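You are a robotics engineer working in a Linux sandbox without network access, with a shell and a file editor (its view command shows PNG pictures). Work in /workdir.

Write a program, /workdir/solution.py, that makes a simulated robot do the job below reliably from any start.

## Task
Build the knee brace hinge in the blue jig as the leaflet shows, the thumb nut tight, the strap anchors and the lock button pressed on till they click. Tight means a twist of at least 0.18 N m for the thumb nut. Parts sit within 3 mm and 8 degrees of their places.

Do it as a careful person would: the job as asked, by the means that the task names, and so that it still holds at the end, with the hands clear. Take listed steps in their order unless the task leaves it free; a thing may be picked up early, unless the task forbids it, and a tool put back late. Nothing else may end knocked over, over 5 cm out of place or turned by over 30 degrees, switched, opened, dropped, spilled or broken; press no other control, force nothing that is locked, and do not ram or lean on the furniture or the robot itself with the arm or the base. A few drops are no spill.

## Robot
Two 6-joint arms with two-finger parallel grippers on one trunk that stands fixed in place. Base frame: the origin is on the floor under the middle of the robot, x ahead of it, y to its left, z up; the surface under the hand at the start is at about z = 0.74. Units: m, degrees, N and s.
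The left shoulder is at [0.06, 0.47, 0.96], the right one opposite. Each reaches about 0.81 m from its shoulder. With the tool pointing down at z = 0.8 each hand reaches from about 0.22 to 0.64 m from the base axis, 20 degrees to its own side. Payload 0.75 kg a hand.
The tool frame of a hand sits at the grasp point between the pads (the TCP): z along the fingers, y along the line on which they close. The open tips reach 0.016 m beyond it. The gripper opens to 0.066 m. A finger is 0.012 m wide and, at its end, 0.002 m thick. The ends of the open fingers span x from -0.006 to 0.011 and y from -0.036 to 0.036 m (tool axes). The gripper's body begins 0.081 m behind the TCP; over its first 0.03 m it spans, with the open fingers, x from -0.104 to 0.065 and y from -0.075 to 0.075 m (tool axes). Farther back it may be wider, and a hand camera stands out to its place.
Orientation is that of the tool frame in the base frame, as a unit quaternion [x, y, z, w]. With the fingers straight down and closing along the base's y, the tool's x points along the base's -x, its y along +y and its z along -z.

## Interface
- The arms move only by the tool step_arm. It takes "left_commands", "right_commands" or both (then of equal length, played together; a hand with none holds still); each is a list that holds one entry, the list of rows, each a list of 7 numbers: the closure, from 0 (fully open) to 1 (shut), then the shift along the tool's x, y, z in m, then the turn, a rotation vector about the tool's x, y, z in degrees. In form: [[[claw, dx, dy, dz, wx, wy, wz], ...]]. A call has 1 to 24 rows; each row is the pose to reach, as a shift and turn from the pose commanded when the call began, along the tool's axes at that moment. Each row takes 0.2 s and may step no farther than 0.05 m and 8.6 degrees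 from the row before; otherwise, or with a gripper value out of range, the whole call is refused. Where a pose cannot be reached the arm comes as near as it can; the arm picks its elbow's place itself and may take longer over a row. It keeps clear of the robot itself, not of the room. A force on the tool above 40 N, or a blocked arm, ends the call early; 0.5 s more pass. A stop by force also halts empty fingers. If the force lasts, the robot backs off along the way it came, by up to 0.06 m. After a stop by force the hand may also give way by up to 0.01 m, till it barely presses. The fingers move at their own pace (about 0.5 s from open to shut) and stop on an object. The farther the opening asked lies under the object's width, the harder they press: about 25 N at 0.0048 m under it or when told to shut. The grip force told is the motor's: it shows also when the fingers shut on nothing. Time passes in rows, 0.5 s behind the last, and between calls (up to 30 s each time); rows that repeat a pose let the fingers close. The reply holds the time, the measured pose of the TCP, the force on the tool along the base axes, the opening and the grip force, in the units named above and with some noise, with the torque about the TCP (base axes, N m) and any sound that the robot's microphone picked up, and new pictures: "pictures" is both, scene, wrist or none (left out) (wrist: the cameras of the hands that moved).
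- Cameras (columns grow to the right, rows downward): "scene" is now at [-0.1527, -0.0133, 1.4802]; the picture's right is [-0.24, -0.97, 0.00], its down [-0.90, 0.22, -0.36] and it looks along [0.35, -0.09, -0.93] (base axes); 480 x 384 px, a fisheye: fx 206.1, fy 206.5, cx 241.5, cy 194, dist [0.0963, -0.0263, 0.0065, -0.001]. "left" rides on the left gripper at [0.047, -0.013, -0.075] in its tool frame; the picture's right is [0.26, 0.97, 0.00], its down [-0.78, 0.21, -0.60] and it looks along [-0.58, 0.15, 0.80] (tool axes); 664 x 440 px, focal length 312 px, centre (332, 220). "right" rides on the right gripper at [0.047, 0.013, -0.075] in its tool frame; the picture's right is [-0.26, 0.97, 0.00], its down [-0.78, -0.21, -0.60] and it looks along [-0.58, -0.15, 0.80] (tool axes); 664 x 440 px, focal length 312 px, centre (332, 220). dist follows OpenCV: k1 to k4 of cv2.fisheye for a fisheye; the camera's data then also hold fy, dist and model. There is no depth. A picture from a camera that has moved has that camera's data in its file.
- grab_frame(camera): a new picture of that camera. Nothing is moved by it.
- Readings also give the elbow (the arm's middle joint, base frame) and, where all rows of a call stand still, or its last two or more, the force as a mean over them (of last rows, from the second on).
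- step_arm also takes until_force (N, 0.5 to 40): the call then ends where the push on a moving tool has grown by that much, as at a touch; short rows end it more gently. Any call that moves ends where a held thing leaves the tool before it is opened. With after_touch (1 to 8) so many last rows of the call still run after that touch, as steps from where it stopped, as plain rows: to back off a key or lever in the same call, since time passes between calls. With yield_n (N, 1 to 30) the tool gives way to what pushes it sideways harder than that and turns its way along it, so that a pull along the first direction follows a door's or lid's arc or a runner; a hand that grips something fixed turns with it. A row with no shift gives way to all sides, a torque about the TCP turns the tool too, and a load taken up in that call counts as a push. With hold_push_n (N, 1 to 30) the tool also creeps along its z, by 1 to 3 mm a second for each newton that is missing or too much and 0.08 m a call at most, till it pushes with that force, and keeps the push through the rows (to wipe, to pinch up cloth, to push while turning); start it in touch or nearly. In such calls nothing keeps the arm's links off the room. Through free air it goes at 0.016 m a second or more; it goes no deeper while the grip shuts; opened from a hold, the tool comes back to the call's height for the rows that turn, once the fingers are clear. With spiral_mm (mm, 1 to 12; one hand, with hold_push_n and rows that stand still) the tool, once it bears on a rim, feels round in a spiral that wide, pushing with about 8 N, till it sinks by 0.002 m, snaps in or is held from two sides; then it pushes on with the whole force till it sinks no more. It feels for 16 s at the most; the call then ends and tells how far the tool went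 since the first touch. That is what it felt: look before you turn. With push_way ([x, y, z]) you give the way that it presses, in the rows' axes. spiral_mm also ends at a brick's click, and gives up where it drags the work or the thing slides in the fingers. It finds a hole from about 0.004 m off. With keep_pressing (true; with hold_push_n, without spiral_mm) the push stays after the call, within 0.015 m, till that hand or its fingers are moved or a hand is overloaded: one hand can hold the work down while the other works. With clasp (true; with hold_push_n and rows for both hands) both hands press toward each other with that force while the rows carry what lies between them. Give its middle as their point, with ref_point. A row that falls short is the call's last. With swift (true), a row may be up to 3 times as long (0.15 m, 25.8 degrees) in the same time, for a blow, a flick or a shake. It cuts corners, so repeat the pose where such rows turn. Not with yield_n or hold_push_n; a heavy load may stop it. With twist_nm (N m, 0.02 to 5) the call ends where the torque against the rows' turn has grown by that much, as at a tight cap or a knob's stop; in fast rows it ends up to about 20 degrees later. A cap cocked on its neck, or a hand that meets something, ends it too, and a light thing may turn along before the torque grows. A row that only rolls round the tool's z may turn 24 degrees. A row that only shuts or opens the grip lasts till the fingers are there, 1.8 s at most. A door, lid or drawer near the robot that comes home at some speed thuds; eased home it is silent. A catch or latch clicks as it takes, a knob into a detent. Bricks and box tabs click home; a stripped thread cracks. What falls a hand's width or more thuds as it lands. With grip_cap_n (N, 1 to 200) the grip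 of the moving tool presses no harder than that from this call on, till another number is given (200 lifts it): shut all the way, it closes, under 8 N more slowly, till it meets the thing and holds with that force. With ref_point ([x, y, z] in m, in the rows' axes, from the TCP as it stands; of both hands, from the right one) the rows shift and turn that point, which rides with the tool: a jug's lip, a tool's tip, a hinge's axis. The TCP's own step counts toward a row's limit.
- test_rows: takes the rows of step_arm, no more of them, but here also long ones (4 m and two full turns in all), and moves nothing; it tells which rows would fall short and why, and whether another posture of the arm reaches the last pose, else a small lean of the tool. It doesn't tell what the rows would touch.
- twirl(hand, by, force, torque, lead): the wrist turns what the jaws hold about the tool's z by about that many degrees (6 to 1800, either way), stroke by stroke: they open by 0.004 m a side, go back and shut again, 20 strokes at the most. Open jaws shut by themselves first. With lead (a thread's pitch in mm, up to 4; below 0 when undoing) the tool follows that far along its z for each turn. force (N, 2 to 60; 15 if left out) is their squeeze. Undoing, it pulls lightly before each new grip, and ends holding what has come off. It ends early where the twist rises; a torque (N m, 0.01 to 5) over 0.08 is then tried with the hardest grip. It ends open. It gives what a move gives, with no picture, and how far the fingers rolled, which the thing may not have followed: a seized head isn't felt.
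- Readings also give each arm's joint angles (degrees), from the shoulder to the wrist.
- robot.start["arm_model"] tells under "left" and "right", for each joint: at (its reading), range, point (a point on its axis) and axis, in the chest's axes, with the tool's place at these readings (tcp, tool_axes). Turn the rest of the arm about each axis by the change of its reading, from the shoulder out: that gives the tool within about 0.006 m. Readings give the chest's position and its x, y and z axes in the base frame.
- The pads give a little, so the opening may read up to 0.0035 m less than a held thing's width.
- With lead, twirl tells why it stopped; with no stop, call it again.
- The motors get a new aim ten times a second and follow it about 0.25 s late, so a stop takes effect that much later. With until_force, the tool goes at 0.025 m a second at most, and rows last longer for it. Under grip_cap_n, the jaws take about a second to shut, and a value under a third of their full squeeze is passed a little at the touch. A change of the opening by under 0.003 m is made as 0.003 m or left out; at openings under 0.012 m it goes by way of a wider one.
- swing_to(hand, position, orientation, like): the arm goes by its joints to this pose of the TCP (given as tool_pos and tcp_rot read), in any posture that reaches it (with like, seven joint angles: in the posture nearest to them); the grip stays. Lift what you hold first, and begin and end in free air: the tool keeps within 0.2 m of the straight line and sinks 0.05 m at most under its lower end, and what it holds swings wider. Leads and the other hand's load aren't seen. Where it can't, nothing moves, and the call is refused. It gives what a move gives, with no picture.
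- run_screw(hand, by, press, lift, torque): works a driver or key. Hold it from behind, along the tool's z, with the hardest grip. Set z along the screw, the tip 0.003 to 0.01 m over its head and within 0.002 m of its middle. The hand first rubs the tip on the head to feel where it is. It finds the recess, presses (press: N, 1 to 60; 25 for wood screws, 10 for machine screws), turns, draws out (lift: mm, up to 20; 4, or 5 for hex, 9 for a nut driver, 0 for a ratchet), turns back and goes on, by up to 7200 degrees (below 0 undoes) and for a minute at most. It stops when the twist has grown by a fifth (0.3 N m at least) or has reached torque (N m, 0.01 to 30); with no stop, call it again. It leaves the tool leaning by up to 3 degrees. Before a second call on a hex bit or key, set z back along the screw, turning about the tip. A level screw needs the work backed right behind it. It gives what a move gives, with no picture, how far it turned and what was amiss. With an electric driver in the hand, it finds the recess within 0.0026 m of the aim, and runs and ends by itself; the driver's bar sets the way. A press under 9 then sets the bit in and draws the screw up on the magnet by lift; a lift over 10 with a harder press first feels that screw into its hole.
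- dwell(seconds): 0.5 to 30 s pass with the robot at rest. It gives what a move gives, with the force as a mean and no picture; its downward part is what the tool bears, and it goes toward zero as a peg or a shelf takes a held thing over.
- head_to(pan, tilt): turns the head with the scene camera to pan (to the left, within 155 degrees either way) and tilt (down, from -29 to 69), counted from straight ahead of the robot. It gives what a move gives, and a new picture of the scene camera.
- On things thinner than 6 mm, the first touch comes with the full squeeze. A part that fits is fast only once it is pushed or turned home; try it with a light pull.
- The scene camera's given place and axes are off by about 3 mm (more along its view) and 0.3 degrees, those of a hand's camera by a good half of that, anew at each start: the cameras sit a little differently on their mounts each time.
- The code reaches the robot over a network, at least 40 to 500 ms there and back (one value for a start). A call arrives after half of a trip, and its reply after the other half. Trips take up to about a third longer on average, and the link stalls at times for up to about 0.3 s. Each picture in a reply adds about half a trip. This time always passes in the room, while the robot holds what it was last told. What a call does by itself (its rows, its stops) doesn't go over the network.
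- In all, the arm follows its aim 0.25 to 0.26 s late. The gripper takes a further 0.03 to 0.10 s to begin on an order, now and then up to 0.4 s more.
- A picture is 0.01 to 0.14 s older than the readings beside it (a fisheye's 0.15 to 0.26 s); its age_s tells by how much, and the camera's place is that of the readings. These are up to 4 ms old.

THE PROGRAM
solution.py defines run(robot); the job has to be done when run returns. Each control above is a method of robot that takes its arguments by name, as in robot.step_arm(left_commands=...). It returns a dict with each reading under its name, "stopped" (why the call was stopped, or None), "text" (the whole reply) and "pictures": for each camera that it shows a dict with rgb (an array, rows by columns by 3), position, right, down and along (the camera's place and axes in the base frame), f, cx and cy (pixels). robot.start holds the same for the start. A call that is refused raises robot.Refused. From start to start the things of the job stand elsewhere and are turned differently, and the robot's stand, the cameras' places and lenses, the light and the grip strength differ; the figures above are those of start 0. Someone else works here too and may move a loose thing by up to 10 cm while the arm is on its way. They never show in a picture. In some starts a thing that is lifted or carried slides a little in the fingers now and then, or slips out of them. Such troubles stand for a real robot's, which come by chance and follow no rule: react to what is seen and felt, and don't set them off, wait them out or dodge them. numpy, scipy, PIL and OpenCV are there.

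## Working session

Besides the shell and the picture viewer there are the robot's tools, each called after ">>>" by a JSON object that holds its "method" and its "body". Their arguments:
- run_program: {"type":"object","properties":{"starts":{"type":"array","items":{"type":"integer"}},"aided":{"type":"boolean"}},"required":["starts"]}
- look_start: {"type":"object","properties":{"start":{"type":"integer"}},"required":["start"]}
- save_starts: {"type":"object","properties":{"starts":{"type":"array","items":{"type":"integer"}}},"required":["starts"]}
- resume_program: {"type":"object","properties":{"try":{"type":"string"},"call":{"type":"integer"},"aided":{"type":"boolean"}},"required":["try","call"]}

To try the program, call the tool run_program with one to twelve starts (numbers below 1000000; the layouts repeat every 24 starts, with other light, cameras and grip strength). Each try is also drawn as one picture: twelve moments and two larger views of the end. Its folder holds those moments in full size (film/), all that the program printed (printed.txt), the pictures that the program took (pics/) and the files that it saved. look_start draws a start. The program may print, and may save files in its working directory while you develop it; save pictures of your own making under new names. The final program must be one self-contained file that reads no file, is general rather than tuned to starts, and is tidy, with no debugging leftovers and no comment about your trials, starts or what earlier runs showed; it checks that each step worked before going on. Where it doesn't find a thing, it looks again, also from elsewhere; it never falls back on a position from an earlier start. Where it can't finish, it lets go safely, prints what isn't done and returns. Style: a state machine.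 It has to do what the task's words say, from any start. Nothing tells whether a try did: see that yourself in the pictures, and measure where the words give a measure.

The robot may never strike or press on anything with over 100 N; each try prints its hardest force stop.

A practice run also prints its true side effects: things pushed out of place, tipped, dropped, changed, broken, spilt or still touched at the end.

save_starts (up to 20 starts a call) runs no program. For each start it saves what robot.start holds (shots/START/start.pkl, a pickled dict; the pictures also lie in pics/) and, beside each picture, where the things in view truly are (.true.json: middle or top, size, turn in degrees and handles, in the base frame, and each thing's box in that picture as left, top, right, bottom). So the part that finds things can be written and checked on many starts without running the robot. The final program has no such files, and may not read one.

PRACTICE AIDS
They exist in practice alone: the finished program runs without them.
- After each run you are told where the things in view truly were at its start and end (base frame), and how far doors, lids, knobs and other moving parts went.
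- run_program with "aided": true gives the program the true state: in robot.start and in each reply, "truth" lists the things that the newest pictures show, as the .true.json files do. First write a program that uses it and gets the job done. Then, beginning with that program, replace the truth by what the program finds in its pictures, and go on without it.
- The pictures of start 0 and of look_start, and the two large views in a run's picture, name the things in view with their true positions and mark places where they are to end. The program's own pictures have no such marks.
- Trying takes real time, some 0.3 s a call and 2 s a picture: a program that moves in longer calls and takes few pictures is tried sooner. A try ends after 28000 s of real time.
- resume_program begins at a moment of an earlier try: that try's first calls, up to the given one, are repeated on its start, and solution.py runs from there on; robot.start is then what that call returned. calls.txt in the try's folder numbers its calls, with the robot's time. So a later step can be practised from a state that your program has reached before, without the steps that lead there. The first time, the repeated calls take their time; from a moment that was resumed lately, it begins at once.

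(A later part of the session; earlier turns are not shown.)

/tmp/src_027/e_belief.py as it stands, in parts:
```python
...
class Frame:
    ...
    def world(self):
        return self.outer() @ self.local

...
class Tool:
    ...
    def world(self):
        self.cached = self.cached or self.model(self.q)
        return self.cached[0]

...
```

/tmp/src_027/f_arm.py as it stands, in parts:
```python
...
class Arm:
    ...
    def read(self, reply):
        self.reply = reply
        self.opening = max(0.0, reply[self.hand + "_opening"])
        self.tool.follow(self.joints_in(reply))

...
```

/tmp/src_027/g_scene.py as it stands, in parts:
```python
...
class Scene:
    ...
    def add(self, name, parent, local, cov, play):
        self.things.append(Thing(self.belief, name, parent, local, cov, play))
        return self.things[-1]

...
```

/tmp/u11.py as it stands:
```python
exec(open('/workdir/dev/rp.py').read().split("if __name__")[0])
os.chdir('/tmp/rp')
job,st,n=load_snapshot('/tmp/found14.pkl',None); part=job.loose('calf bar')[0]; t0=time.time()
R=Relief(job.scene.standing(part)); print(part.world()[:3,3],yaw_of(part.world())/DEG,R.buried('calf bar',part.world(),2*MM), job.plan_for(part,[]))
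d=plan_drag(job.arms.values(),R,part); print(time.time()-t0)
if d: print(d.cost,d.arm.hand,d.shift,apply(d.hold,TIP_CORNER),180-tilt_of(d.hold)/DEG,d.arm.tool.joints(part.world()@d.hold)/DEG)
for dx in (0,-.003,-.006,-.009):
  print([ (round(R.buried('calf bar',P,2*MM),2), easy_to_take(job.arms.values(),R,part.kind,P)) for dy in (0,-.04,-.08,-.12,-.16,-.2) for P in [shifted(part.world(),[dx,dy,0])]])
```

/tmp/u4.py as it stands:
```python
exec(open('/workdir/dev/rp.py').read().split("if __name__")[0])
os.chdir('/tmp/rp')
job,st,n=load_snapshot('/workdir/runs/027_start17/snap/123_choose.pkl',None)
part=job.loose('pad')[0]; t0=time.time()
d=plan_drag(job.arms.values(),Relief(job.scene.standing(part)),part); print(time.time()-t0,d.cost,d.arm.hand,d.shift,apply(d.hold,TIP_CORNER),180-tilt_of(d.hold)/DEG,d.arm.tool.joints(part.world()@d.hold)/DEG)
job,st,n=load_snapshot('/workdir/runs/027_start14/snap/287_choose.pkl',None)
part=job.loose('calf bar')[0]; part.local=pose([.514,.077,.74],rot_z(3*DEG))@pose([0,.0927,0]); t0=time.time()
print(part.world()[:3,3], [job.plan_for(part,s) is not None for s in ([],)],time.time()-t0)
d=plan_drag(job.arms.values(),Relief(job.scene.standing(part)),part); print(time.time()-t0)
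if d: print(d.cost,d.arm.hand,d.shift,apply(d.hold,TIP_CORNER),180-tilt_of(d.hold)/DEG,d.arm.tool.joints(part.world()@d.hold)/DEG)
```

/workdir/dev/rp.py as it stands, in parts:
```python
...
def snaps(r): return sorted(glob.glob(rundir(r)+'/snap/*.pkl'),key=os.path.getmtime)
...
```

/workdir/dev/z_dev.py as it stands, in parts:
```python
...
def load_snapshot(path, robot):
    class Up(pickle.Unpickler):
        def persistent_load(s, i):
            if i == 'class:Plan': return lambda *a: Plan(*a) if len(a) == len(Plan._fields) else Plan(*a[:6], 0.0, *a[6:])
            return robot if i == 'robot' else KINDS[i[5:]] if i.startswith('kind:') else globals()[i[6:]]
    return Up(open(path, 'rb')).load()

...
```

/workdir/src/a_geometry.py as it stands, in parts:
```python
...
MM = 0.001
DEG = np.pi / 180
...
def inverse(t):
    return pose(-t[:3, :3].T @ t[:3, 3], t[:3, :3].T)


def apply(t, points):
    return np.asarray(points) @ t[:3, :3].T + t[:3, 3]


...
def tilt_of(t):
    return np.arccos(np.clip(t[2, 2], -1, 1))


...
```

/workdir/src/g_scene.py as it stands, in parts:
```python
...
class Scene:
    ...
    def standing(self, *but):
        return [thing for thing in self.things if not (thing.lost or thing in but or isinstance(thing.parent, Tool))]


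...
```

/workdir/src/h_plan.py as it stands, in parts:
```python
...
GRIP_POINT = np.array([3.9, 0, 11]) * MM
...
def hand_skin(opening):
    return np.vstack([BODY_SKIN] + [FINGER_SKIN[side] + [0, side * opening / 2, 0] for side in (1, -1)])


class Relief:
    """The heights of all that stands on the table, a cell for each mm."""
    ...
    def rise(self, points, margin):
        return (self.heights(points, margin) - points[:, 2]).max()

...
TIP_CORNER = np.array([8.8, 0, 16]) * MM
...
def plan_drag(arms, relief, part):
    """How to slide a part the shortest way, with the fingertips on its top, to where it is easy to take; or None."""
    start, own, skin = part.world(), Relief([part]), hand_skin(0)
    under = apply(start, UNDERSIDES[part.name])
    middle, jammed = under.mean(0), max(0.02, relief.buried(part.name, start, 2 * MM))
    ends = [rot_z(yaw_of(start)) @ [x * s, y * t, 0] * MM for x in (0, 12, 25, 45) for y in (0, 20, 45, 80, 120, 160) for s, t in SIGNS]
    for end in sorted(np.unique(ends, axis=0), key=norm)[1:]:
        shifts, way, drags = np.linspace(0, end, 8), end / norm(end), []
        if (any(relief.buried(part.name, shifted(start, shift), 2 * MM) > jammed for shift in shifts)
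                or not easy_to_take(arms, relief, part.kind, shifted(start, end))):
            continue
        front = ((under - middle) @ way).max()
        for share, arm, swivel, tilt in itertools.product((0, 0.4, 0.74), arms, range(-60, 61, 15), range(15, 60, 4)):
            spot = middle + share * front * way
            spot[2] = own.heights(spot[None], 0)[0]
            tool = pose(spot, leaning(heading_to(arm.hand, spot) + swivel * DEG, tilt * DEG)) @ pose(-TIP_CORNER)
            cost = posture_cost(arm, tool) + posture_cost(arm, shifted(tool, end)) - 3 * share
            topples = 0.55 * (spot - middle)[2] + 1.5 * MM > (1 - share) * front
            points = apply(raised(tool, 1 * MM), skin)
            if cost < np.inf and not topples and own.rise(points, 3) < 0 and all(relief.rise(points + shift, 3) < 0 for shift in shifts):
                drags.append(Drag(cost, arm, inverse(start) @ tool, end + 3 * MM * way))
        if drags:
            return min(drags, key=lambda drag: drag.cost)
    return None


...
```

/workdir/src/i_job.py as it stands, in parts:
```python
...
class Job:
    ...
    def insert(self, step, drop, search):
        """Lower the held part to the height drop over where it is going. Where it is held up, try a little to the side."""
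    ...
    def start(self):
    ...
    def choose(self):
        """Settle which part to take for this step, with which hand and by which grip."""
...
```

```bash
cd /workdir; cat > /tmp/e7.py <<'E'
import sys; sys.path.insert(0,'/workdir/dev'); from sub import *
sub('h_plan','''        front = ((under - middle) @ way).max()
''','''        ahead = (under - middle) @ way
''')
sub('h_plan','''            spot = middle + share * front * way
''','''            spot = under[np.abs(ahead - share * ahead.max()) < 3 * MM].mean(0)
''')
sub('h_plan','> (1 - share) * front','> (1 - share) * ahead.max()')
E
python3 /tmp/e7.py; python3 /tmp/u11.py | sed -n 3p; python3 /tmp/u4.py | head -1
cat > /tmp/u8.py <<'E'
exec(open('/workdir/dev/rp.py').read().split("if __name__")[0])
os.chdir('/tmp/rp')
for r in [f'027_start{s}' for s in (10,11,12,13,14,15,16,18,19,7,9)]+[f'026_start{s}' for s in (0,1,2,3,4,5,6,8)]:
  done=set()
  for f in snaps(r):
    if 'choose' in f and int(os.path.basename(f).split('_')[0])<520:
        job,st,n=load_snapshot(f,None)
        if len(job.placed) in (7,9) and len(job.placed) not in done:
            done.add(len(job.placed)); nxt=job.choose()
            T=inverse(job.scene.tray.world()); p=job.plan; tool=p.start@p.hold; R=Relief(job.scene.standing(job.part)); pts=apply(tool,hand_skin(p.opening))
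            print(r,job.part.name,nxt.__name__,p.arm.hand,'cost %.1f'%p.cost,'tilt',round(180-tilt_of(p.hold)/DEG),'grip',round(apply(p.hold,GRIP_POINT)[1]/MM),'tray y',round(apply(T@tool,TIP_CORNER)[1]/MM),'rise',[round(float(R.rise(pts,m))/MM,1) for m in (1,3,5)],'drop %.1f'%(p.drop/MM),job.stopover is not None)
E
python3 /tmp/u8.py 2>&1 | sort -k2,2 -s
```

```text
-2.143798937779244 right [-0.0092 -0.0834  0.    ] [ 0.0014 -0.17    0.004 ] 26.997955174274864 [47.259  71.9068 40.3802 -3.9201 40.0031 -0.9774]
0.29137492179870605 4.551944777549175 left [-0.0278 -0.0034  0.    ] [-0.0211 -0.002   0.01  ] 51.00586130373827 [ 15.0715  81.266   31.1787 -40.6496  24.127   50.0165]
027_start10 calf bar pick right cost 5.5 tilt 43 grip -135 tray y 115 rise [-6.0, -6.0, -6.0] drop 0.0 False
027_start11 calf bar pick right cost 10.4 tilt 51 grip -135 tray y 116 rise [-6.0, -5.0, -3.9] drop 0.0 False
027_start12 calf bar pick right cost 6.4 tilt 43 grip -135 tray y 115 rise [-6.0, -6.0, -6.0] drop 0.0 False
027_start13 calf bar pick right cost 6.1 tilt 43 grip -135 tray y 115 rise [-6.0, -6.0, -6.0] drop 0.0 False
027_start14 calf bar pick right cost 5.5 tilt 43 grip -135 tray y 115 rise [-6.0, -6.0, -6.0] drop 0.0 False
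027_start15 calf bar pick right cost 6.3 tilt 43 grip -135 tray y 115 rise [-6.0, -6.0, -6.0] drop 0.0 False
027_start16 calf bar pick right cost 5.6 tilt 43 grip -135 tray y 115 rise [-6.0, -6.0, -6.0] drop 0.0 False
027_start18 calf bar pick right cost 7.0 tilt 47 grip -135 tray y 115 rise [-6.0, -6.0, -5.0] drop 0.0 False
027_start19 calf bar pick right cost 5.8 tilt 43 grip -135 tray y 115 rise [-6.0, -6.0, -6.0] drop 0.0 False
027_start7 calf bar pick right cost 5.9 tilt 39 grip -135 tray y 114 rise [-6.0, -6.0, -6.0] drop 0.0 False
027_start9 calf bar pick right cost 5.8 tilt 43 grip -135 tray y 115 rise [-6.0, -6.0, -6.0] drop 0.0 False
026_start0 calf bar pick right cost 5.7 tilt 43 grip -135 tray y 115 rise [-6.0, -6.0, -6.0] drop 0.0 False
026_start1 calf bar pick right cost 5.7 tilt 39 grip -135 tray y 114 rise [-6.0, -6.0, -6.0] drop 0.0 False
026_start2 calf bar pick right cost 5.8 tilt 43 grip -135 tray y 115 rise [-6.0, -6.0, -6.0] drop 0.0 False
026_start3 calf bar pick right cost 6.4 tilt 43 grip -135 tray y 115 rise [-6.0, -6.0, -6.0] drop 0.0 False
026_start4 calf bar pick right cost 6.0 tilt 43 grip -135 tray y 115 rise [-6.0, -6.0, -6.0] drop 0.0 False
026_start5 calf bar pick right cost 5.8 tilt 43 grip -135 tray y 115 rise [-6.0, -6.0, -6.0] drop 0.0 False
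026_start6 calf bar pick right cost 5.7 tilt 43 grip -135 tray y 115 rise [-6.0, -6.0, -6.0] drop 0.0 False
026_start8 calf bar pick right cost 6.2 tilt 43 grip -135 tray y 115 rise [-6.4, -6.4, -6.0] drop 0.0 False
027_start10 thigh bar pick left cost 7.5 tilt 35 grip 145 tray y 191 rise [-6.1, -6.1, -6.1] drop 0.0 False
027_start11 thigh bar pick left cost 7.7 tilt 35 grip 145 tray y 191 rise [-6.1, -6.1, -6.1] drop 0.0 False
027_start12 thigh bar pick left cost 7.7 tilt 35 grip 145 tray y 191 rise [-6.1, -6.1, -6.1] drop 0.0 False
027_start13 thigh bar pick left cost 7.4 tilt 35 grip 145 tray y 191 rise [-6.1, -6.1, -6.1] drop 0.0 False
027_start14 thigh bar pick left cost 7.5 tilt 35 grip 135 tray y 181 rise [-6.1, -6.1, -6.1] drop 1.0 False
027_start15 thigh bar pick left cost 7.6 tilt 35 grip 145 tray y 191 rise [-6.1, -6.1, -6.1] drop 0.0 False
027_start16 thigh bar pick left cost 7.5 tilt 39 grip 145 tray y 191 rise [-6.0, -6.0, -6.0] drop 0.0 False
027_start18 thigh bar pick left cost 7.3 tilt 35 grip 145 tray y 191 rise [-6.1, -6.1, -6.1] drop 0.0 False
027_start19 thigh bar pick left cost 7.9 tilt 39 grip 145 tray y 191 rise [-6.0, -6.0, -6.0] drop 0.0 False
027_start7 thigh bar pick left cost 7.4 tilt 35 grip 145 tray y 191 rise [-6.1, -6.1, -6.1] drop 0.0 False
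027_start9 thigh bar pick left cost 7.2 tilt 35 grip 145 tray y 191 rise [-6.1, -6.1, -6.1] drop 0.0 False
026_start0 thigh bar pick left cost 7.5 tilt 35 grip 145 tray y 191 rise [-6.1, -6.1, -6.1] drop 0.0 False
026_start1 thigh bar pick left cost 7.5 tilt 35 grip 145 tray y 191 rise [-6.1, -6.1, -6.1] drop 0.0 False
026_start2 thigh bar pick left cost 7.5 tilt 35 grip 145 tray y 191 rise [-6.1, -6.1, -6.1] drop 0.0 False
026_start3 thigh bar pick left cost 7.4 tilt 35 grip 145 tray y 191 rise [-6.1, -6.1, -6.1] drop 0.0 False
026_start4 thigh bar pick left cost 7.6 tilt 35 grip 145 tray y 191 rise [-6.1, -6.1, -6.1] drop 0.0 False
026_start5 thigh bar pick left cost 7.7 tilt 35 grip 145 tray y 191 rise [-6.1, -6.1, -6.1] drop 0.0 False
026_start6 thigh bar pick left cost 7.9 tilt 39 grip 145 tray y 191 rise [-6.0, -6.0, -6.0] drop 0.0 False
026_start8 thigh bar pick left cost 7.3 tilt 35 grip 145 tray y 191 rise [-6.1, -6.1, -6.1] drop 0.0 False
```

```bash
cd /workdir; ls; ls src dev; wc -l src/*.py; cp -r src /tmp/src_pre028; cat dev/build.py
```

```text
dev
pics
runs
shots
solution.py
src
start0
dev:
D.json
armerr.pkl
armerr.py
armerr2.py
ba0.py
base0.py
bias.py
brief.py
build.py
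colours.py
dyn.py
dyn2.py
dyn3.py
dyn4.py
dyn5.py
dyn6.py
fake.py
finger.pkl
fit_finger.py
fit_model.py
fixtures.pkl
held.py
ins.py
joints.py
jq.py
lg.sh
lib.py
mfit.py
models_p.py
mont.py
ov.py
rp.py
state.pkl
sub.py
t_creep.py
t_plan.py
t_scene.py
t_start.py
tr.py
u.py
x_force.py
x_shim.py
z_dev.py
zoom.py

src:
a_geometry.py
b_models.py
c_vision.py
d_arm_model.py
e_belief.py
f_arm.py
g_scene.py
h_plan.py
i_job.py
   192 src/a_geometry.py
   142 src/b_models.py
   330 src/c_vision.py
    63 src/d_arm_model.py
   156 src/e_belief.py
   265 src/f_arm.py
   182 src/g_scene.py
   245 src/h_plan.py
   552 src/i_job.py
  2127 total
"""build.py [final | key=value ...]"""
import sys,glob,re
src=''.join(open(f).read() for f in sorted(glob.glob('/workdir/src/[a-y]_*.py')))
if sys.argv[1:]==['final']:
    src=re.sub(r'(?m)^\s*LOG\(.*\n','',src); assert 'LOG' not in src
else:
    cfg={k:(int(v) if v.lstrip('-').isdigit() else v) for k,v in (a.split('=') for a in sys.argv[1:])}
    src+=open('/workdir/dev/z_dev.py').read()+f'\nCONFIG = {cfg!r}\n'
    if 'extra' in cfg: src+=open(cfg['extra']).read()
compile(src,'solution.py','exec'); open('/workdir/solution.py','w').write(src); print(len(src.splitlines()),'lines')
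```

```bash
cd /workdir; nproc; uptime
```

```text
2
 13:51:56 up 1 day,  3:11,  0 users,  load average: 0.00, 0.00, 0.00
```

```bash
cd /workdir; cat src/i_job.py
```

```text
# ---------------------------------------------------------------- the job

SEATED = spread(0.8 * MM, 2 * DEG, 2 * DEG, 3 * MM)
ON_TRAY = level(1.5 * MM, 2 * DEG)
SOFT_GRIP = {"pad": 7}
PRESS_FORCES, TIGHT_TWIST, DRAG_DEPTH = (29, 33, 33), 0.3, 5 * MM
# Where a part may be set down to be taken anew: in the tray's frame, and on either side of the table.
TRAY_SPOTS = [pose([0, y * MM, 7.3 * MM]) for y in (20, 60)]
TABLE_SPOTS = [pose([x, y * side, TABLE_Z]) for x in (0.55, 0.64) for y in (0.32, 0.41, 0.5) for side in (1, -1)]
# Where to try a part that doesn't go in: mm along and across the hand's direction.
SEARCH = ((0, 0), (-0.6, 0), (0.8, 0), (-1.5, 0), (0, 1.3), (0, -1.3), (1.7, 0), (-0.3, 0))
# Where the left hand looks for things (x, y, tilt of the hand, turn of the hand); the right one mirrors it.
VIEWS = ((0.44, 0.39, 0, 0), (0.6, 0.4, 5, 25), (0.4, 0.33, 0, 20), (0.69, 0.36, 15, 0), (0.58, 0.29, 5, -20),
         (0.77, 0.34, 22, -15), (0.45, 0.5, 0, 0), (0.72, 0.48, 18, 10), (0.68, 0.22, 20, 15), (0.46, 0.12, 0, 0))


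def in_fingers(part, shift, angle):
    """Covariance for a held part that may slide by shift (mm along the tool's axes) and turn about the fingertips."""
    about = lever(part.local[:3, 3] - GRIP_POINT)
    return about @ np.diag(np.square([*np.multiply(shift, MM), angle, angle, angle])) @ about.T


def middle_of(part):
    return apply(part.world(), UNDERSIDES[part.name].mean(0))


def viewpoint(hand, x, y, tilt, swivel=0, distance=0.3):
    """The pose from which the hand's camera sees a point of the table clear of the fingers."""
    rotation = leaning(heading_to(hand, (x, y)) + swivel * DEG, tilt * DEG)
    seen = camera_mount(hand)[:3, 3] + distance * np.array([-0.38, 0.08 * SIDE[hand], 0.92])
    return pose([x, y, TABLE_Z] - rotation @ seen, rotation)


def side_view(hand, x, y, tilt, swivel):
    return viewpoint(hand, x, y * SIDE[hand], tilt, swivel * SIDE[hand])


def views_of(point, distance):
    """Ways to look at a point from above, the nearer hand's first, as (hand, pose)."""
    reach = {hand: norm(point[:2] - shoulder(hand)[:2]) for hand in HANDS}
    return [(hand, viewpoint(hand, *point[:2], np.clip((reach[hand] + 0.3 - distance - 0.46) * 90, 0, 32), swivel, distance))
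            for swivel in (0, 25 * SIDE[min(HANDS, key=reach.get)]) for hand in sorted(HANDS, key=reach.get) if reach[hand] < 0.82]


def resting_pose(hand):
    return pose([0.34, 0.43 * SIDE[hand], 0.94], leaning(-0.15 * SIDE[hand], 0))


class Job:
    """A state machine: each state is a method that returns the next one."""

    def __init__(self, robot):
        self.robot = robot
        self.scene = Scene(robot)
        self.arms = self.scene.arms
        self.placed = []
        self.part = self.plan = self.stroke = None
        self.origin = self.stopover = self.last_seen = None
        self.aside = np.zeros(3)
        self.tries = self.strokes = self.stops = self.upsets = 0
        self.twists = [0.08]
        self.struck = None

    @property
    def step(self):
        return STEPS[len(self.placed)]

    def run(self, state):
        while state:
            LOG("state", job=self, state=state)
            try:
                state = state()
            except Interrupted as interruption:
                self.struck, self.upsets = interruption.args[0], self.upsets + 1
                state = self.recover if self.upsets < 20 else self.report
            except self.robot.Refused:
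                state = self.report if state == self.give_up else self.give_up

    # ------------------------------------------------------------ moving about

    def go(self, arm, goal):
        """Travel to goal over everything, with the other arm out of the way."""
        other = self.arms[HANDS[1 - HANDS.index(arm.hand)]]
        way = np.linspace(arm.tool.world()[:2, 3], goal[:2, 3], 10)
        if np.linalg.norm(way - other.tool.world()[:2, 3], axis=1).min() < 0.38:
            self.rest(other)
        self.cross(arm, goal)

    def rest(self, arm):
        if norm(gap(arm.tool.world(), resting_pose(arm.hand))[:3]) > 0.05:
            self.cross(arm, resting_pose(arm.hand))

    def load(self, arm):
        """Points on the hand and on what it holds, in the tool's frame."""
        held = [thing for thing in self.scene.things if thing.parent is arm.tool]
        return np.vstack([hand_skin(arm.opening)[::3]] + [apply(thing.local, solid.corners) for thing in held for solid in thing.kind.solids])

    def cross(self, arm, goal):
        relief, load = Relief(self.scene.standing()), self.load(arm)
        arm.travel(goal, lambda tool: relief.rise(apply(tool, load), 15) + 0.014)

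    def lift(self, arm, least):
        """Go straight up until the hand and its load are clear of all that stands near."""
        arm.rise(max(least, Relief(self.scene.standing()).rise(apply(arm.tool.world(), self.load(arm)), 8) + 0.008))

    def come_down(self, arm, goal, point, tolerance, look=lambda: True, depth=0.0):
        """Bring a point of the hand to its place at goal(), ready to sink by depth, unless a last look on the way fails."""
        for attempt in range(5):
            ways = arm.hover(goal(), depth)
            LOG("hover", arm=arm, goal=goal(), point=point())
            if attempt in (0, 2) and not look():
                return False
            lack, within = ways @ arm.lacking(goal(), point()), tolerance * (1 + 0.2 * attempt)
            near = -within < lack.min() and lack.max() < 2.3 * SLANT * GLIDE + within
            if (near or attempt == 4) and arm.glide(goal(), point(), ways) < within:
                break
        return True

    def peer(self, hand, view):
        """Take an arm to a view, with the fingers out of the way."""
        arm = self.arms[hand]
        arm.open_on_the_way(FULL_OPENING)
        self.go(arm, view)
        return arm

    def scan(self, hand, view, fallen=False):
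        arm = self.peer(hand, view)
        self.scene.take_stock(arm, self.scene.photograph(arm), self.missing(), fallen)

    def touch(self, arm, hold, opening):
        """Set the fingertips on the part's top."""
        def above():
            return raised(self.part.world() @ hold, 1 * MM)

        self.scene.look(self.peer(arm.hand, backed(above(), 0.03, 0.015)), self.part)
        arm.open_on_the_way(opening)
        self.come_down(arm, above, lambda: TIP_CORNER, 1.5 * MM)
        arm.sink(raised(above(), -1.5 * MM), TIP_CORNER)

    # ------------------------------------------------------------ parts and their seats

    def loose(self, name):
        return [thing for thing in self.scene.things if thing.name == name and not thing.lost and thing not in self.placed]

    def missing(self):
        names = [step.name for step in STEPS[len(self.placed):]]
        return [name for name in sorted(set(names)) for _ in range(names.count(name) - len(self.loose(name)))]

    def base(self):
        return self.scene.jig if self.step.on is None else self.placed[self.step.on]

    def guides(self):
        """The placed parts whose pins or holes the part of this step has to meet, and the top one on the post."""
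        steps = [] if self.step.on is None else [self.step.on, *BAR_CUFFS.get(self.step.name, ())]
        on_post = [part for part, step in zip(self.placed, STEPS) if step.on == HUB == self.step.on]
        return [self.placed[k] for k in steps] + on_post[-1:]

    def stir(self):
        """Whatever is touched may shift within its play."""
        for part in self.placed[HUB:HUB + 1] + self.guides():
            part.loosen(level(0.4 * MM, 0.15 * DEG) * (1 if part.parent is self.scene.jig else 0.25))

    def seat(self):
        """Where the part of this step belongs, given how the parts under it lie."""
        step, jig = self.step, self.scene.jig.world()
        base = inverse(jig) @ self.base().world()
        x, y, _ = apply(base, [step.x * MM, step.y * MM, (step.z + step.gate) * MM - base[2, 3]])
        studs = np.array([apply(inverse(jig), self.placed[k].world()[:3, 3])[:2] - [x, y] for k in BAR_CUFFS.get(step.name, ())])
        if len(studs):
            yaw = -np.mean(studs[:, 0] / studs[:, 1])
        elif step.name in ("button", "anchor"):
            yaw = yaw_of(inverse(jig) @ self.placed[THIGH_BAR if y > 0 else CALF_BAR].world())
        else:
            yaw = -y / 0.038 if step.name == "plate" else 0.0
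        return jig @ pose([x, y, step.z * MM], rot_z(yaw))

    def target(self):
        """Where the part is going, turned the way in which it is to go in."""
        if self.stopover is not None:
            return self.stopover
        seat, period = self.seat(), self.part.kind.period * DEG
        turned = yaw_of(self.plan.seat) - yaw_of(seat)
        return seat @ yawed(round(turned / period) * period if period > 90 * DEG else turned)

    def plan_for(self, part, spots):
        """How to take a part to its seat: by way of one of the spots, if there are any."""
        task = (self.arms.values(), Relief(self.scene.standing(part)), part.kind, part.world(), self.seat(), self.step)
        return plan_relay(*task, spots) if spots else plan_move(*task)

    def over(self, height, back=0.0):
        """The hand's pose that holds the part so high over where it is going: level, or as nearly so as is within reach."""
        plan, place, hold = self.plan, shifted(self.target(), self.aside), inverse(self.part.local)
        slip = gap(place @ plan.hold, place @ hold) * [0, 0, 0, 1, 1, 0]
        tools = [nudge(place, share * slip) @ hold for share in np.linspace(0, 1, 6)]
        return backed(next((tool for tool in tools if within_reach(plan.arm, raised(tool, plan.drop))), tools[-1]), height, back)

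    def look_at_held(self, *others):
        part, arm = self.part, self.plan.arm
        if part.name in SOFT_GRIP:
            part.kind = squeezed(KINDS[part.name], arm.opening)
        return self.scene.look(arm, *others, part)

    def held_point(self):
        return self.part.local[:3, 3]

    def height(self):
        """How far the part is above where it is going."""
        return (self.part.world() - self.target())[2, 3]

    def went_in(self, step, height):
        """Tells whether the held part has gone in as far as this height. If it hasn't, it is lifted off again."""
        part, arm = self.part, self.plan.arm
        part.loosen(0.1 * part.play)
        self.stir()
        self.look_at_held()
        LOG(f"entered {height / MM:.0f} at {self.height() / MM:.1f} tilt {tilt_of(part.world()) / DEG:.1f}", arm=arm, goal=self.over(height), point=self.held_point())
        in_line = norm(gap(part.world(), self.target())[:2]) < 4 * MM and tilt_of(part.world()) < (step.askew + 2.5) * DEG
        if in_line and self.height() < height + 3.7 * MM:
            return True
        lowest = min(self.height(), -arm.lacking(self.over(0), GRIP_POINT)[2])
        arm.rise((step.gate + 12) * MM - lowest, 0.006)
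        part.loosen(0.1 * part.play)
        return False

    def insert(self, step, drop, search):
        """Lower the held part to the height drop over where it is going. Where it is held up, try a little to the side."""
        part, arm, gate = self.part, self.plan.arm, step.gate * MM

        def look():
            self.look_at_held(*self.guides())
            return True

        def enter():
            arm.creep(8 * MM)
            return self.went_in(step, gate - 6 * MM)

        def lower():
            arm.sink(self.over(drop), self.held_point())
            return self.went_in(step, drop)

        def caught_thread():
            """A nut that seemed held up may have caught the thread, and then has brought the plate up with it."""
            return part.name == "nut" and not self.scene.look(arm, self.placed[PLATE])[0]

        for along, across in search:
            self.go(arm, self.over(gate + 0.025, 0.03))
            look()
            if not within_reach(arm, self.over(drop)) or tilt_of(self.over(0) @ part.local) > step.askew * DEG:
                break
            self.aside = rot_z(heading_of(arm.tool.world())) @ [along - step.short, across, 0] * MM
            self.come_down(arm, lambda: self.over(gate + 1.5 * MM), self.held_point, step.within * MM, look, gate - drop)
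            if (gate - drop < 15 * MM or enter()) and (lower() or caught_thread() and lower()):
                return True
        return False

    def sits(self):
        off, period = gap(self.part.world(), self.seat()), self.part.kind.period * DEG
        turned = abs(wrap(yaw_of(self.part.world()) - yaw_of(self.seat()), period)) if period > 90 * DEG else 0.0
        LOG(f"sits {self.part.name} {(off[:3] / MM).round(1)} tilt {tilt_of(self.part.world()) / DEG:.1f} turned {turned / DEG:.1f}")
        return norm(off[:2]) < 3 * MM and off[2] < 1.8 * MM and tilt_of(self.part.world()) < 3 * DEG and turned < 8 * DEG

    def lose(self):
        self.part.lost, self.last_seen = True, middle_of(self.part)

    # ------------------------------------------------------------ states: finding things

    def start(self):
        for hand, arm in self.arms.items():
            self.scene.calibrate(arm, arm.shot(self.robot.start["pictures"][hand]))
            arm.swing(resting_pose(hand))
        for pan, tilt in ((0, 50), (10, 40), (-10, 60)):
            picture = self.robot.head_to(pan=pan, tilt=tilt)["pictures"]["scene"]
            jig, tray = (find_board(picture, KINDS[name].solids[0], tint) for name, tint in (("jig", 1), ("tray", -1)))
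            if jig is not None and tray is not None:
                break
        else:
            return self.give_up
        rough, play = spread(6 * MM, 0.01 * DEG, 1.2 * DEG, 0.05 * MM), spread(1.5 * MM, 0, 0.4 * DEG, 0)
        self.scene.jig, self.scene.tray = self.scene.add("jig", None, jig, rough, play), self.scene.add("tray", None, tray, rough, play)
        for name, *at in TRAY_PLACES:
            self.scene.add(name, self.scene.tray, pose(np.array(at) * MM), level(0.7 * MM, 0.3 * DEG), ON_TRAY)
        return self.survey

    def survey(self):
        """Each hand first finds its own errors by the jig and the tray, and then the loose parts on its side."""
        for hand in HANDS[::-1]:
            arm = self.arms[hand]
            for view in ((0.5, 0.14, 0, 0), (0.52, 0.18, 10, -20), (0.5, 0.1, 0, 20)):
                self.go(arm, side_view(hand, *view))
                if self.scene.photograph(arm).anchored:
                    break
            else:
                return self.give_up
            self.scan(hand, side_view(hand, *VIEWS[0]))
        for view, hand in itertools.product(VIEWS[1:5], HANDS[::-1]):
            if self.missing():
                self.scan(hand, side_view(hand, *view))
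        LOG(f"missing {self.missing()}")
        return self.choose

    def search(self):
        """Look for the part of this step: first about where it was last seen, then all over the table."""
        before = self.loose(self.step.name)
        near = [] if self.last_seen is None else views_of(self.last_seen, 0.28) + views_of(self.last_seen + [0.06, 0, 0], 0.28)
        for hand, view in near + [(hand, side_view(hand, *view)) for view in VIEWS for hand in HANDS]:
            self.scan(hand, view, bool(near))
            for part in self.loose(self.step.name):
                if part not in before:
                    for hand, view in views_of(middle_of(part), 0.19)[:2] if part.play is LEANING else ():
                        self.scene.look(self.peer(hand, view), part)
                    self.last_seen = None
                    return self.choose
        return self.give_up

    def choose(self):
        """Settle which part to take for this step, with which hand and by which grip."""
        if len(self.placed) == len(STEPS):
            return self.withdraw
        self.tries += 1
        if self.tries > 7:
            return self.give_up
        for spots in ([], [self.scene.tray.world() @ spot for spot in TRAY_SPOTS], TABLE_SPOTS):
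            options = [(plan, part) for part in self.loose(self.step.name) if (plan := self.plan_for(part, spots))]
            if options:
                break
        else:
            return self.drag
        self.plan, self.part = min(options, key=lambda option: option[0].cost)
        self.stopover, self.aside = self.plan.seat if spots else None, np.zeros(3)
        self.part.local = inverse(self.part.outer()) @ self.plan.start
        LOG(f"plan {self.step.name} {self.plan.arm.hand} cost {self.plan.cost:.1f} tilt {180 - tilt_of(self.plan.hold) / DEG:.0f} drop {self.plan.drop / MM:.1f} relay {bool(spots)} width {self.plan.width / MM:.0f} skew {self.plan.skew / DEG:.0f}")
        return self.pick

    # ------------------------------------------------------------ states: moving a part

    def drag(self):
        """Slide a part that lies too far out, or too close to other things, to where it can be taken."""
        for part in self.loose(self.step.name):
            if part.parent is None and (drag := plan_drag(self.arms.values(), Relief(self.scene.standing(part)), part)):
                self.part, arm = part, drag.arm
                LOG(f"drag {arm.hand} {(drag.shift / MM).round()} cost {drag.cost:.1f} tilt {180 - tilt_of(drag.hold) / DEG:.0f}")
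                self.touch(arm, drag.hold, 0)
                pressed = raised(arm.tool.world(), -DRAG_DEPTH)
                arm.follow(arm.line((pressed, 0.003), (shifted(pressed, drag.shift), 0.008)), free=False)
                LOG("dragged", arm=arm, goal=shifted(part.world(), drag.shift) @ drag.hold, point=TIP_CORNER)
                part.put(None, shifted(part.world(), drag.shift), part.play, part.play)
                self.lose()
                self.lift(arm, 0.03)
                break
        return self.search

    def pick(self):
        part, plan, arm = self.part, self.plan, self.plan.arm

        def grasp(up=0.0, back=0.0):
            return backed(part.world() @ yawed(plan.skew) @ plan.hold, up, back)

        def in_place():
            part.lost = not self.scene.look(arm, part)[0]
            moved = gap(part.world(), plan.start)
            return not part.lost and norm(moved[:3]) < 0.01 and norm(moved[3:]) < 10 * DEG

        arm.open_on_the_way(plan.opening)
        self.go(arm, grasp(0.055, 0.035))
        if not (in_place() and self.come_down(arm, grasp, lambda: GRIP_POINT, 1.2 * MM, in_place)):
            self.last_seen = middle_of(part)
            return self.search if part.lost else self.choose
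        arm.sink(grasp(-plan.deeper), GRIP_POINT)
        LOG("grasp", arm=arm, goal=grasp())
        arm.grip(0, grip_cap_n=SOFT_GRIP.get(part.name, 200))
        LOG(f"  opening {arm.opening / MM:.1f} of {plan.width / MM:.0f}")
        arm.held_width = plan.width * (0.7 if part.name in SOFT_GRIP else 1)
        if not arm.holds() or arm.opening > plan.width + 2 * MM + abs(plan.skew) * 0.015:
            arm.grip(plan.opening)
            self.lift(arm, 0.03)
            part.loosen(part.play)
            return self.choose
        self.origin = part.world()
        part.local = part.local @ yawed(plan.skew)
        part.hand_over(arm.tool)
        part.play = in_fingers(part, (2.5, 1.5, 2.5), 5 * DEG)
        part.loosen(in_fingers(part, (0.4, 1.5, 0.4), 0.7 * DEG) + part.play * abs(plan.skew) * 3)
        across = lever(GRIP_POINT - inverse(plan.hold)[:3, 3])[1] / (0.3 * MM)
        self.scene.belief.absorb(arm.tool, part, Fit(inverse(plan.hold), np.outer(across, across), np.zeros(6), 1, 1))
        self.lift(arm, 0.03)
        return self.place if self.stopover is None else self.set_down

    def set_down(self):
        """Leave the part at the stopover, on its peg if it has one there, to be taken anew."""
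        part, plan, arm = self.part, self.plan, self.plan.arm
        gate = max(0.0, Relief(self.scene.standing()).rise(self.stopover[None, :3, 3], 0))
        if not self.insert(self.step._replace(gate=gate / MM, within=1.2, askew=45), 0, SEARCH[:3]):
            self.come_down(arm, lambda: self.over(gate + 1.5 * MM), self.held_point, 2 * MM)
            arm.sink(self.over(0), self.held_point())
        arm.grip(plan.width + 2 * LET_GO)
        part.put(None, self.stopover, level(2 * MM, 3 * DEG), LOOSE)
        self.lift(arm, 0.03)
        return self.choose

    def place(self):
        """Put the part in its seat. If it won't go in, it goes back to where it came from for a new grip."""
        if self.insert(self.step, self.plan.drop, SEARCH):
            return self.release
        self.stopover = self.origin
        return self.set_down

    def release(self):
        part, plan, arm, base = self.part, self.plan, self.plan.arm, self.base()
        arm.grip(plan.width + 2 * LET_GO)
        play = 0.7 * MM if base is self.scene.jig else 0.35 * MM
        part.put(base, inverse(base.world()) @ self.target(), spread(play, 0.3 * DEG, 1.2 * DEG, 0.3 * MM), SEATED)
        self.stir()
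        self.lift(arm, 0.02)
        arm.open_on_the_way(FULL_OPENING)
        return self.check

    def check(self):
        """See that the part sits in its seat; if it doesn't, it is taken anew."""
        part, arm = self.part, self.plan.arm
        views = [(arm.hand, backed(arm.tool.world(), 0.015, 0.04))] + views_of(part.world()[:3, 3], 0.22)
        seen = False
        for hand, view in views:
            if self.scene.look(self.peer(hand, view), part, *self.guides())[0]:
                if self.sits():
                    return self.reach_nut if part.name == "nut" else self.press if self.step.home else self.next_step
                seen = True
        if seen:
            return self.choose
        self.lose()
        return self.search

    def next_step(self):
        self.placed.append(self.part)
        self.tries = 0
        return self.choose

    # ------------------------------------------------------------ states: screwing and pressing home

    def stroke_start(self):
        return shifted(self.stroke.hold, self.part.world()[:3, 3])

    def reach_nut(self):
        nut = self.part
        self.stroke = plan_stroke(self.arms.values(), Relief(self.scene.standing(nut)), raised(self.seat(), -self.step.home * MM))
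        arm = self.stroke.arm
        LOG(f"stroke {arm.hand} {self.stroke.angle / DEG:.0f}")
        arm.open_on_the_way(NUT_OPENING)
        self.go(arm, backed(self.stroke_start(), 0.04, 0.02))
        self.scene.look(arm, nut)
        self.come_down(arm, self.stroke_start, lambda: GRIP_POINT, 2 * MM)
        return self.screw

    def wind(self, start, centre, pieces):
        """Grip the nut and turn it through a stroke, piece by piece. Tells whether the twist rose to tight on the way."""
        arm, angle = self.stroke.arm, self.stroke.angle / pieces
        arm.open_on_the_way(0)
        for k in range(1, pieces + 1):
            end = raised(swivelled(start, centre, -k * angle), -1.5 * MM * k / pieces)
            arm.swivel(end, centre, -angle, free=False, fingers_first=k == 1, grip_cap_n=200)
            LOG(f"turned {k}/{pieces} twist {arm.twist(centre):.2f}", arm=arm, goal=end)
            if arm.twist(centre) > np.median(self.twists) + TIGHT_TWIST:
                arm.slide(arm.tool.world(), free=False)
                return True
            self.twists.append(arm.twist(centre))
        return False

    def screw(self):
        """One stroke. The nut is tight when it is down and two strokes in a row end on the twist."""
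        nut, arm = self.part, self.stroke.arm
        centre, start, heading = nut.world()[:3, 3], self.stroke_start(), heading_of(arm.tool.world())
        left = self.height() + self.step.home * MM
        tight = self.wind(start, centre, int(self.stroke.angle / ((13 if left < 1.1 * MM or self.stops else 45) * DEG)) + 1)
        turned, gripped = wrap(heading - heading_of(arm.tool.world())), arm.opening > 0.03
        self.strokes, self.stops = self.strokes + 1, self.stops + 1 if tight and gripped and left < 2.2 * MM else 0
        arm.open_on_the_way(NUT_OPENING)
        arm.swivel(start, centre, turned, fingers_first=True)
        nut.local = nut.local @ yawed(-turned)
        nut.loosen(spread(0.1 * MM, 0.1 * DEG, 8 * DEG, 0.4 * MM))
        self.placed[HUB].loosen(level(0.4 * MM, 0))
        seen = self.scene.look(arm, nut)[0]
        LOG(f"stroke {self.strokes} turned {turned / DEG:.0f} tight {tight} height {self.height() / MM:.1f}", arm=arm, goal=self.stroke_start())
        worn_out = self.strokes * self.stroke.angle > 24 * np.pi
        if self.stops < 2 and (seen or gripped) and not worn_out:
            return self.screw
        self.lift(arm, 0.03)
        for part in self.placed:
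            part.loosen(level(0.4 * MM, 0.5 * DEG))
        return self.next_step if self.stops >= 2 else self.give_up if worn_out else self.check

    def press(self):
        """Set the fingertips on the part and press until it clicks."""
        part = self.part
        press = plan_press(self.arms.values(), Relief(self.scene.standing(part)), part.world())
        arm = press.arm
        for force in PRESS_FORCES:
            self.touch(arm, press.hold, PRESS_OPENING)
            arm.creep(35 * MM, force, arm.giving_way())
            LOG(f"pressed {arm.hand} {180 - tilt_of(press.hold) / DEG:.0f}", arm=arm, goal=part.world() @ press.hold, point=TIP_CORNER)
            clicked = arm.heard("click", "snap")
            arm.rise(0.025)
            part.loosen(spread(0.3 * MM, 0.3 * DEG, 1 * DEG, 1.5 * MM))
            self.scene.look(arm, part)
            LOG(f"clicked {clicked} height {self.height() / MM:.1f}")
            if clicked or self.height() < (0.6 - self.step.home) * MM:
                return self.next_step
        return self.give_up

    # ------------------------------------------------------------ states: trouble, and the end

    def recover(self):
        """After a stop or a slip: get the hand clear, and go on with what it still holds."""
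        part, arm = self.part, self.struck
        carried = part is not None and part.parent is arm.tool
        arm.send([arm.command] * 2) if carried and arm.holds() else arm.grip(min(FULL_OPENING, max(arm.opening + 2 * LET_GO, 0.02)))
        if carried and arm.held_width and not arm.flipped():
            part.loosen(part.play)
            self.lift(arm, 0.02)
            return self.place if self.stopover is None else self.set_down
        if carried:
            self.lose()
            part.put(None, self.origin, level(2 * MM, 3 * DEG), LOOSE)
            part.lost = True
        self.lift(arm, 0.03)
        if arm.flipped():
            arm.rise(0.1)
            arm.swing(resting_pose(arm.hand))
        if part is None:
            return self.survey
        return self.search if carried else self.check if part.parent is self.base() else self.choose

    def give_up(self):
        """Let go safely: what is held goes back to where it was taken from."""
        if self.part is not None and isinstance(self.part.parent, Tool):
            self.stopover = self.origin
            self.set_down()
        return self.withdraw

    def withdraw(self):
        for arm in self.arms.values():
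            self.rest(arm)
        return self.report

    def report(self):
        left = [step.name for step in STEPS[len(self.placed):]]
        print("Not done: " + ", ".join(left) if left else "The hinge is built.")


def run(robot):
    job = Job(robot)
    job.run(job.start)
```

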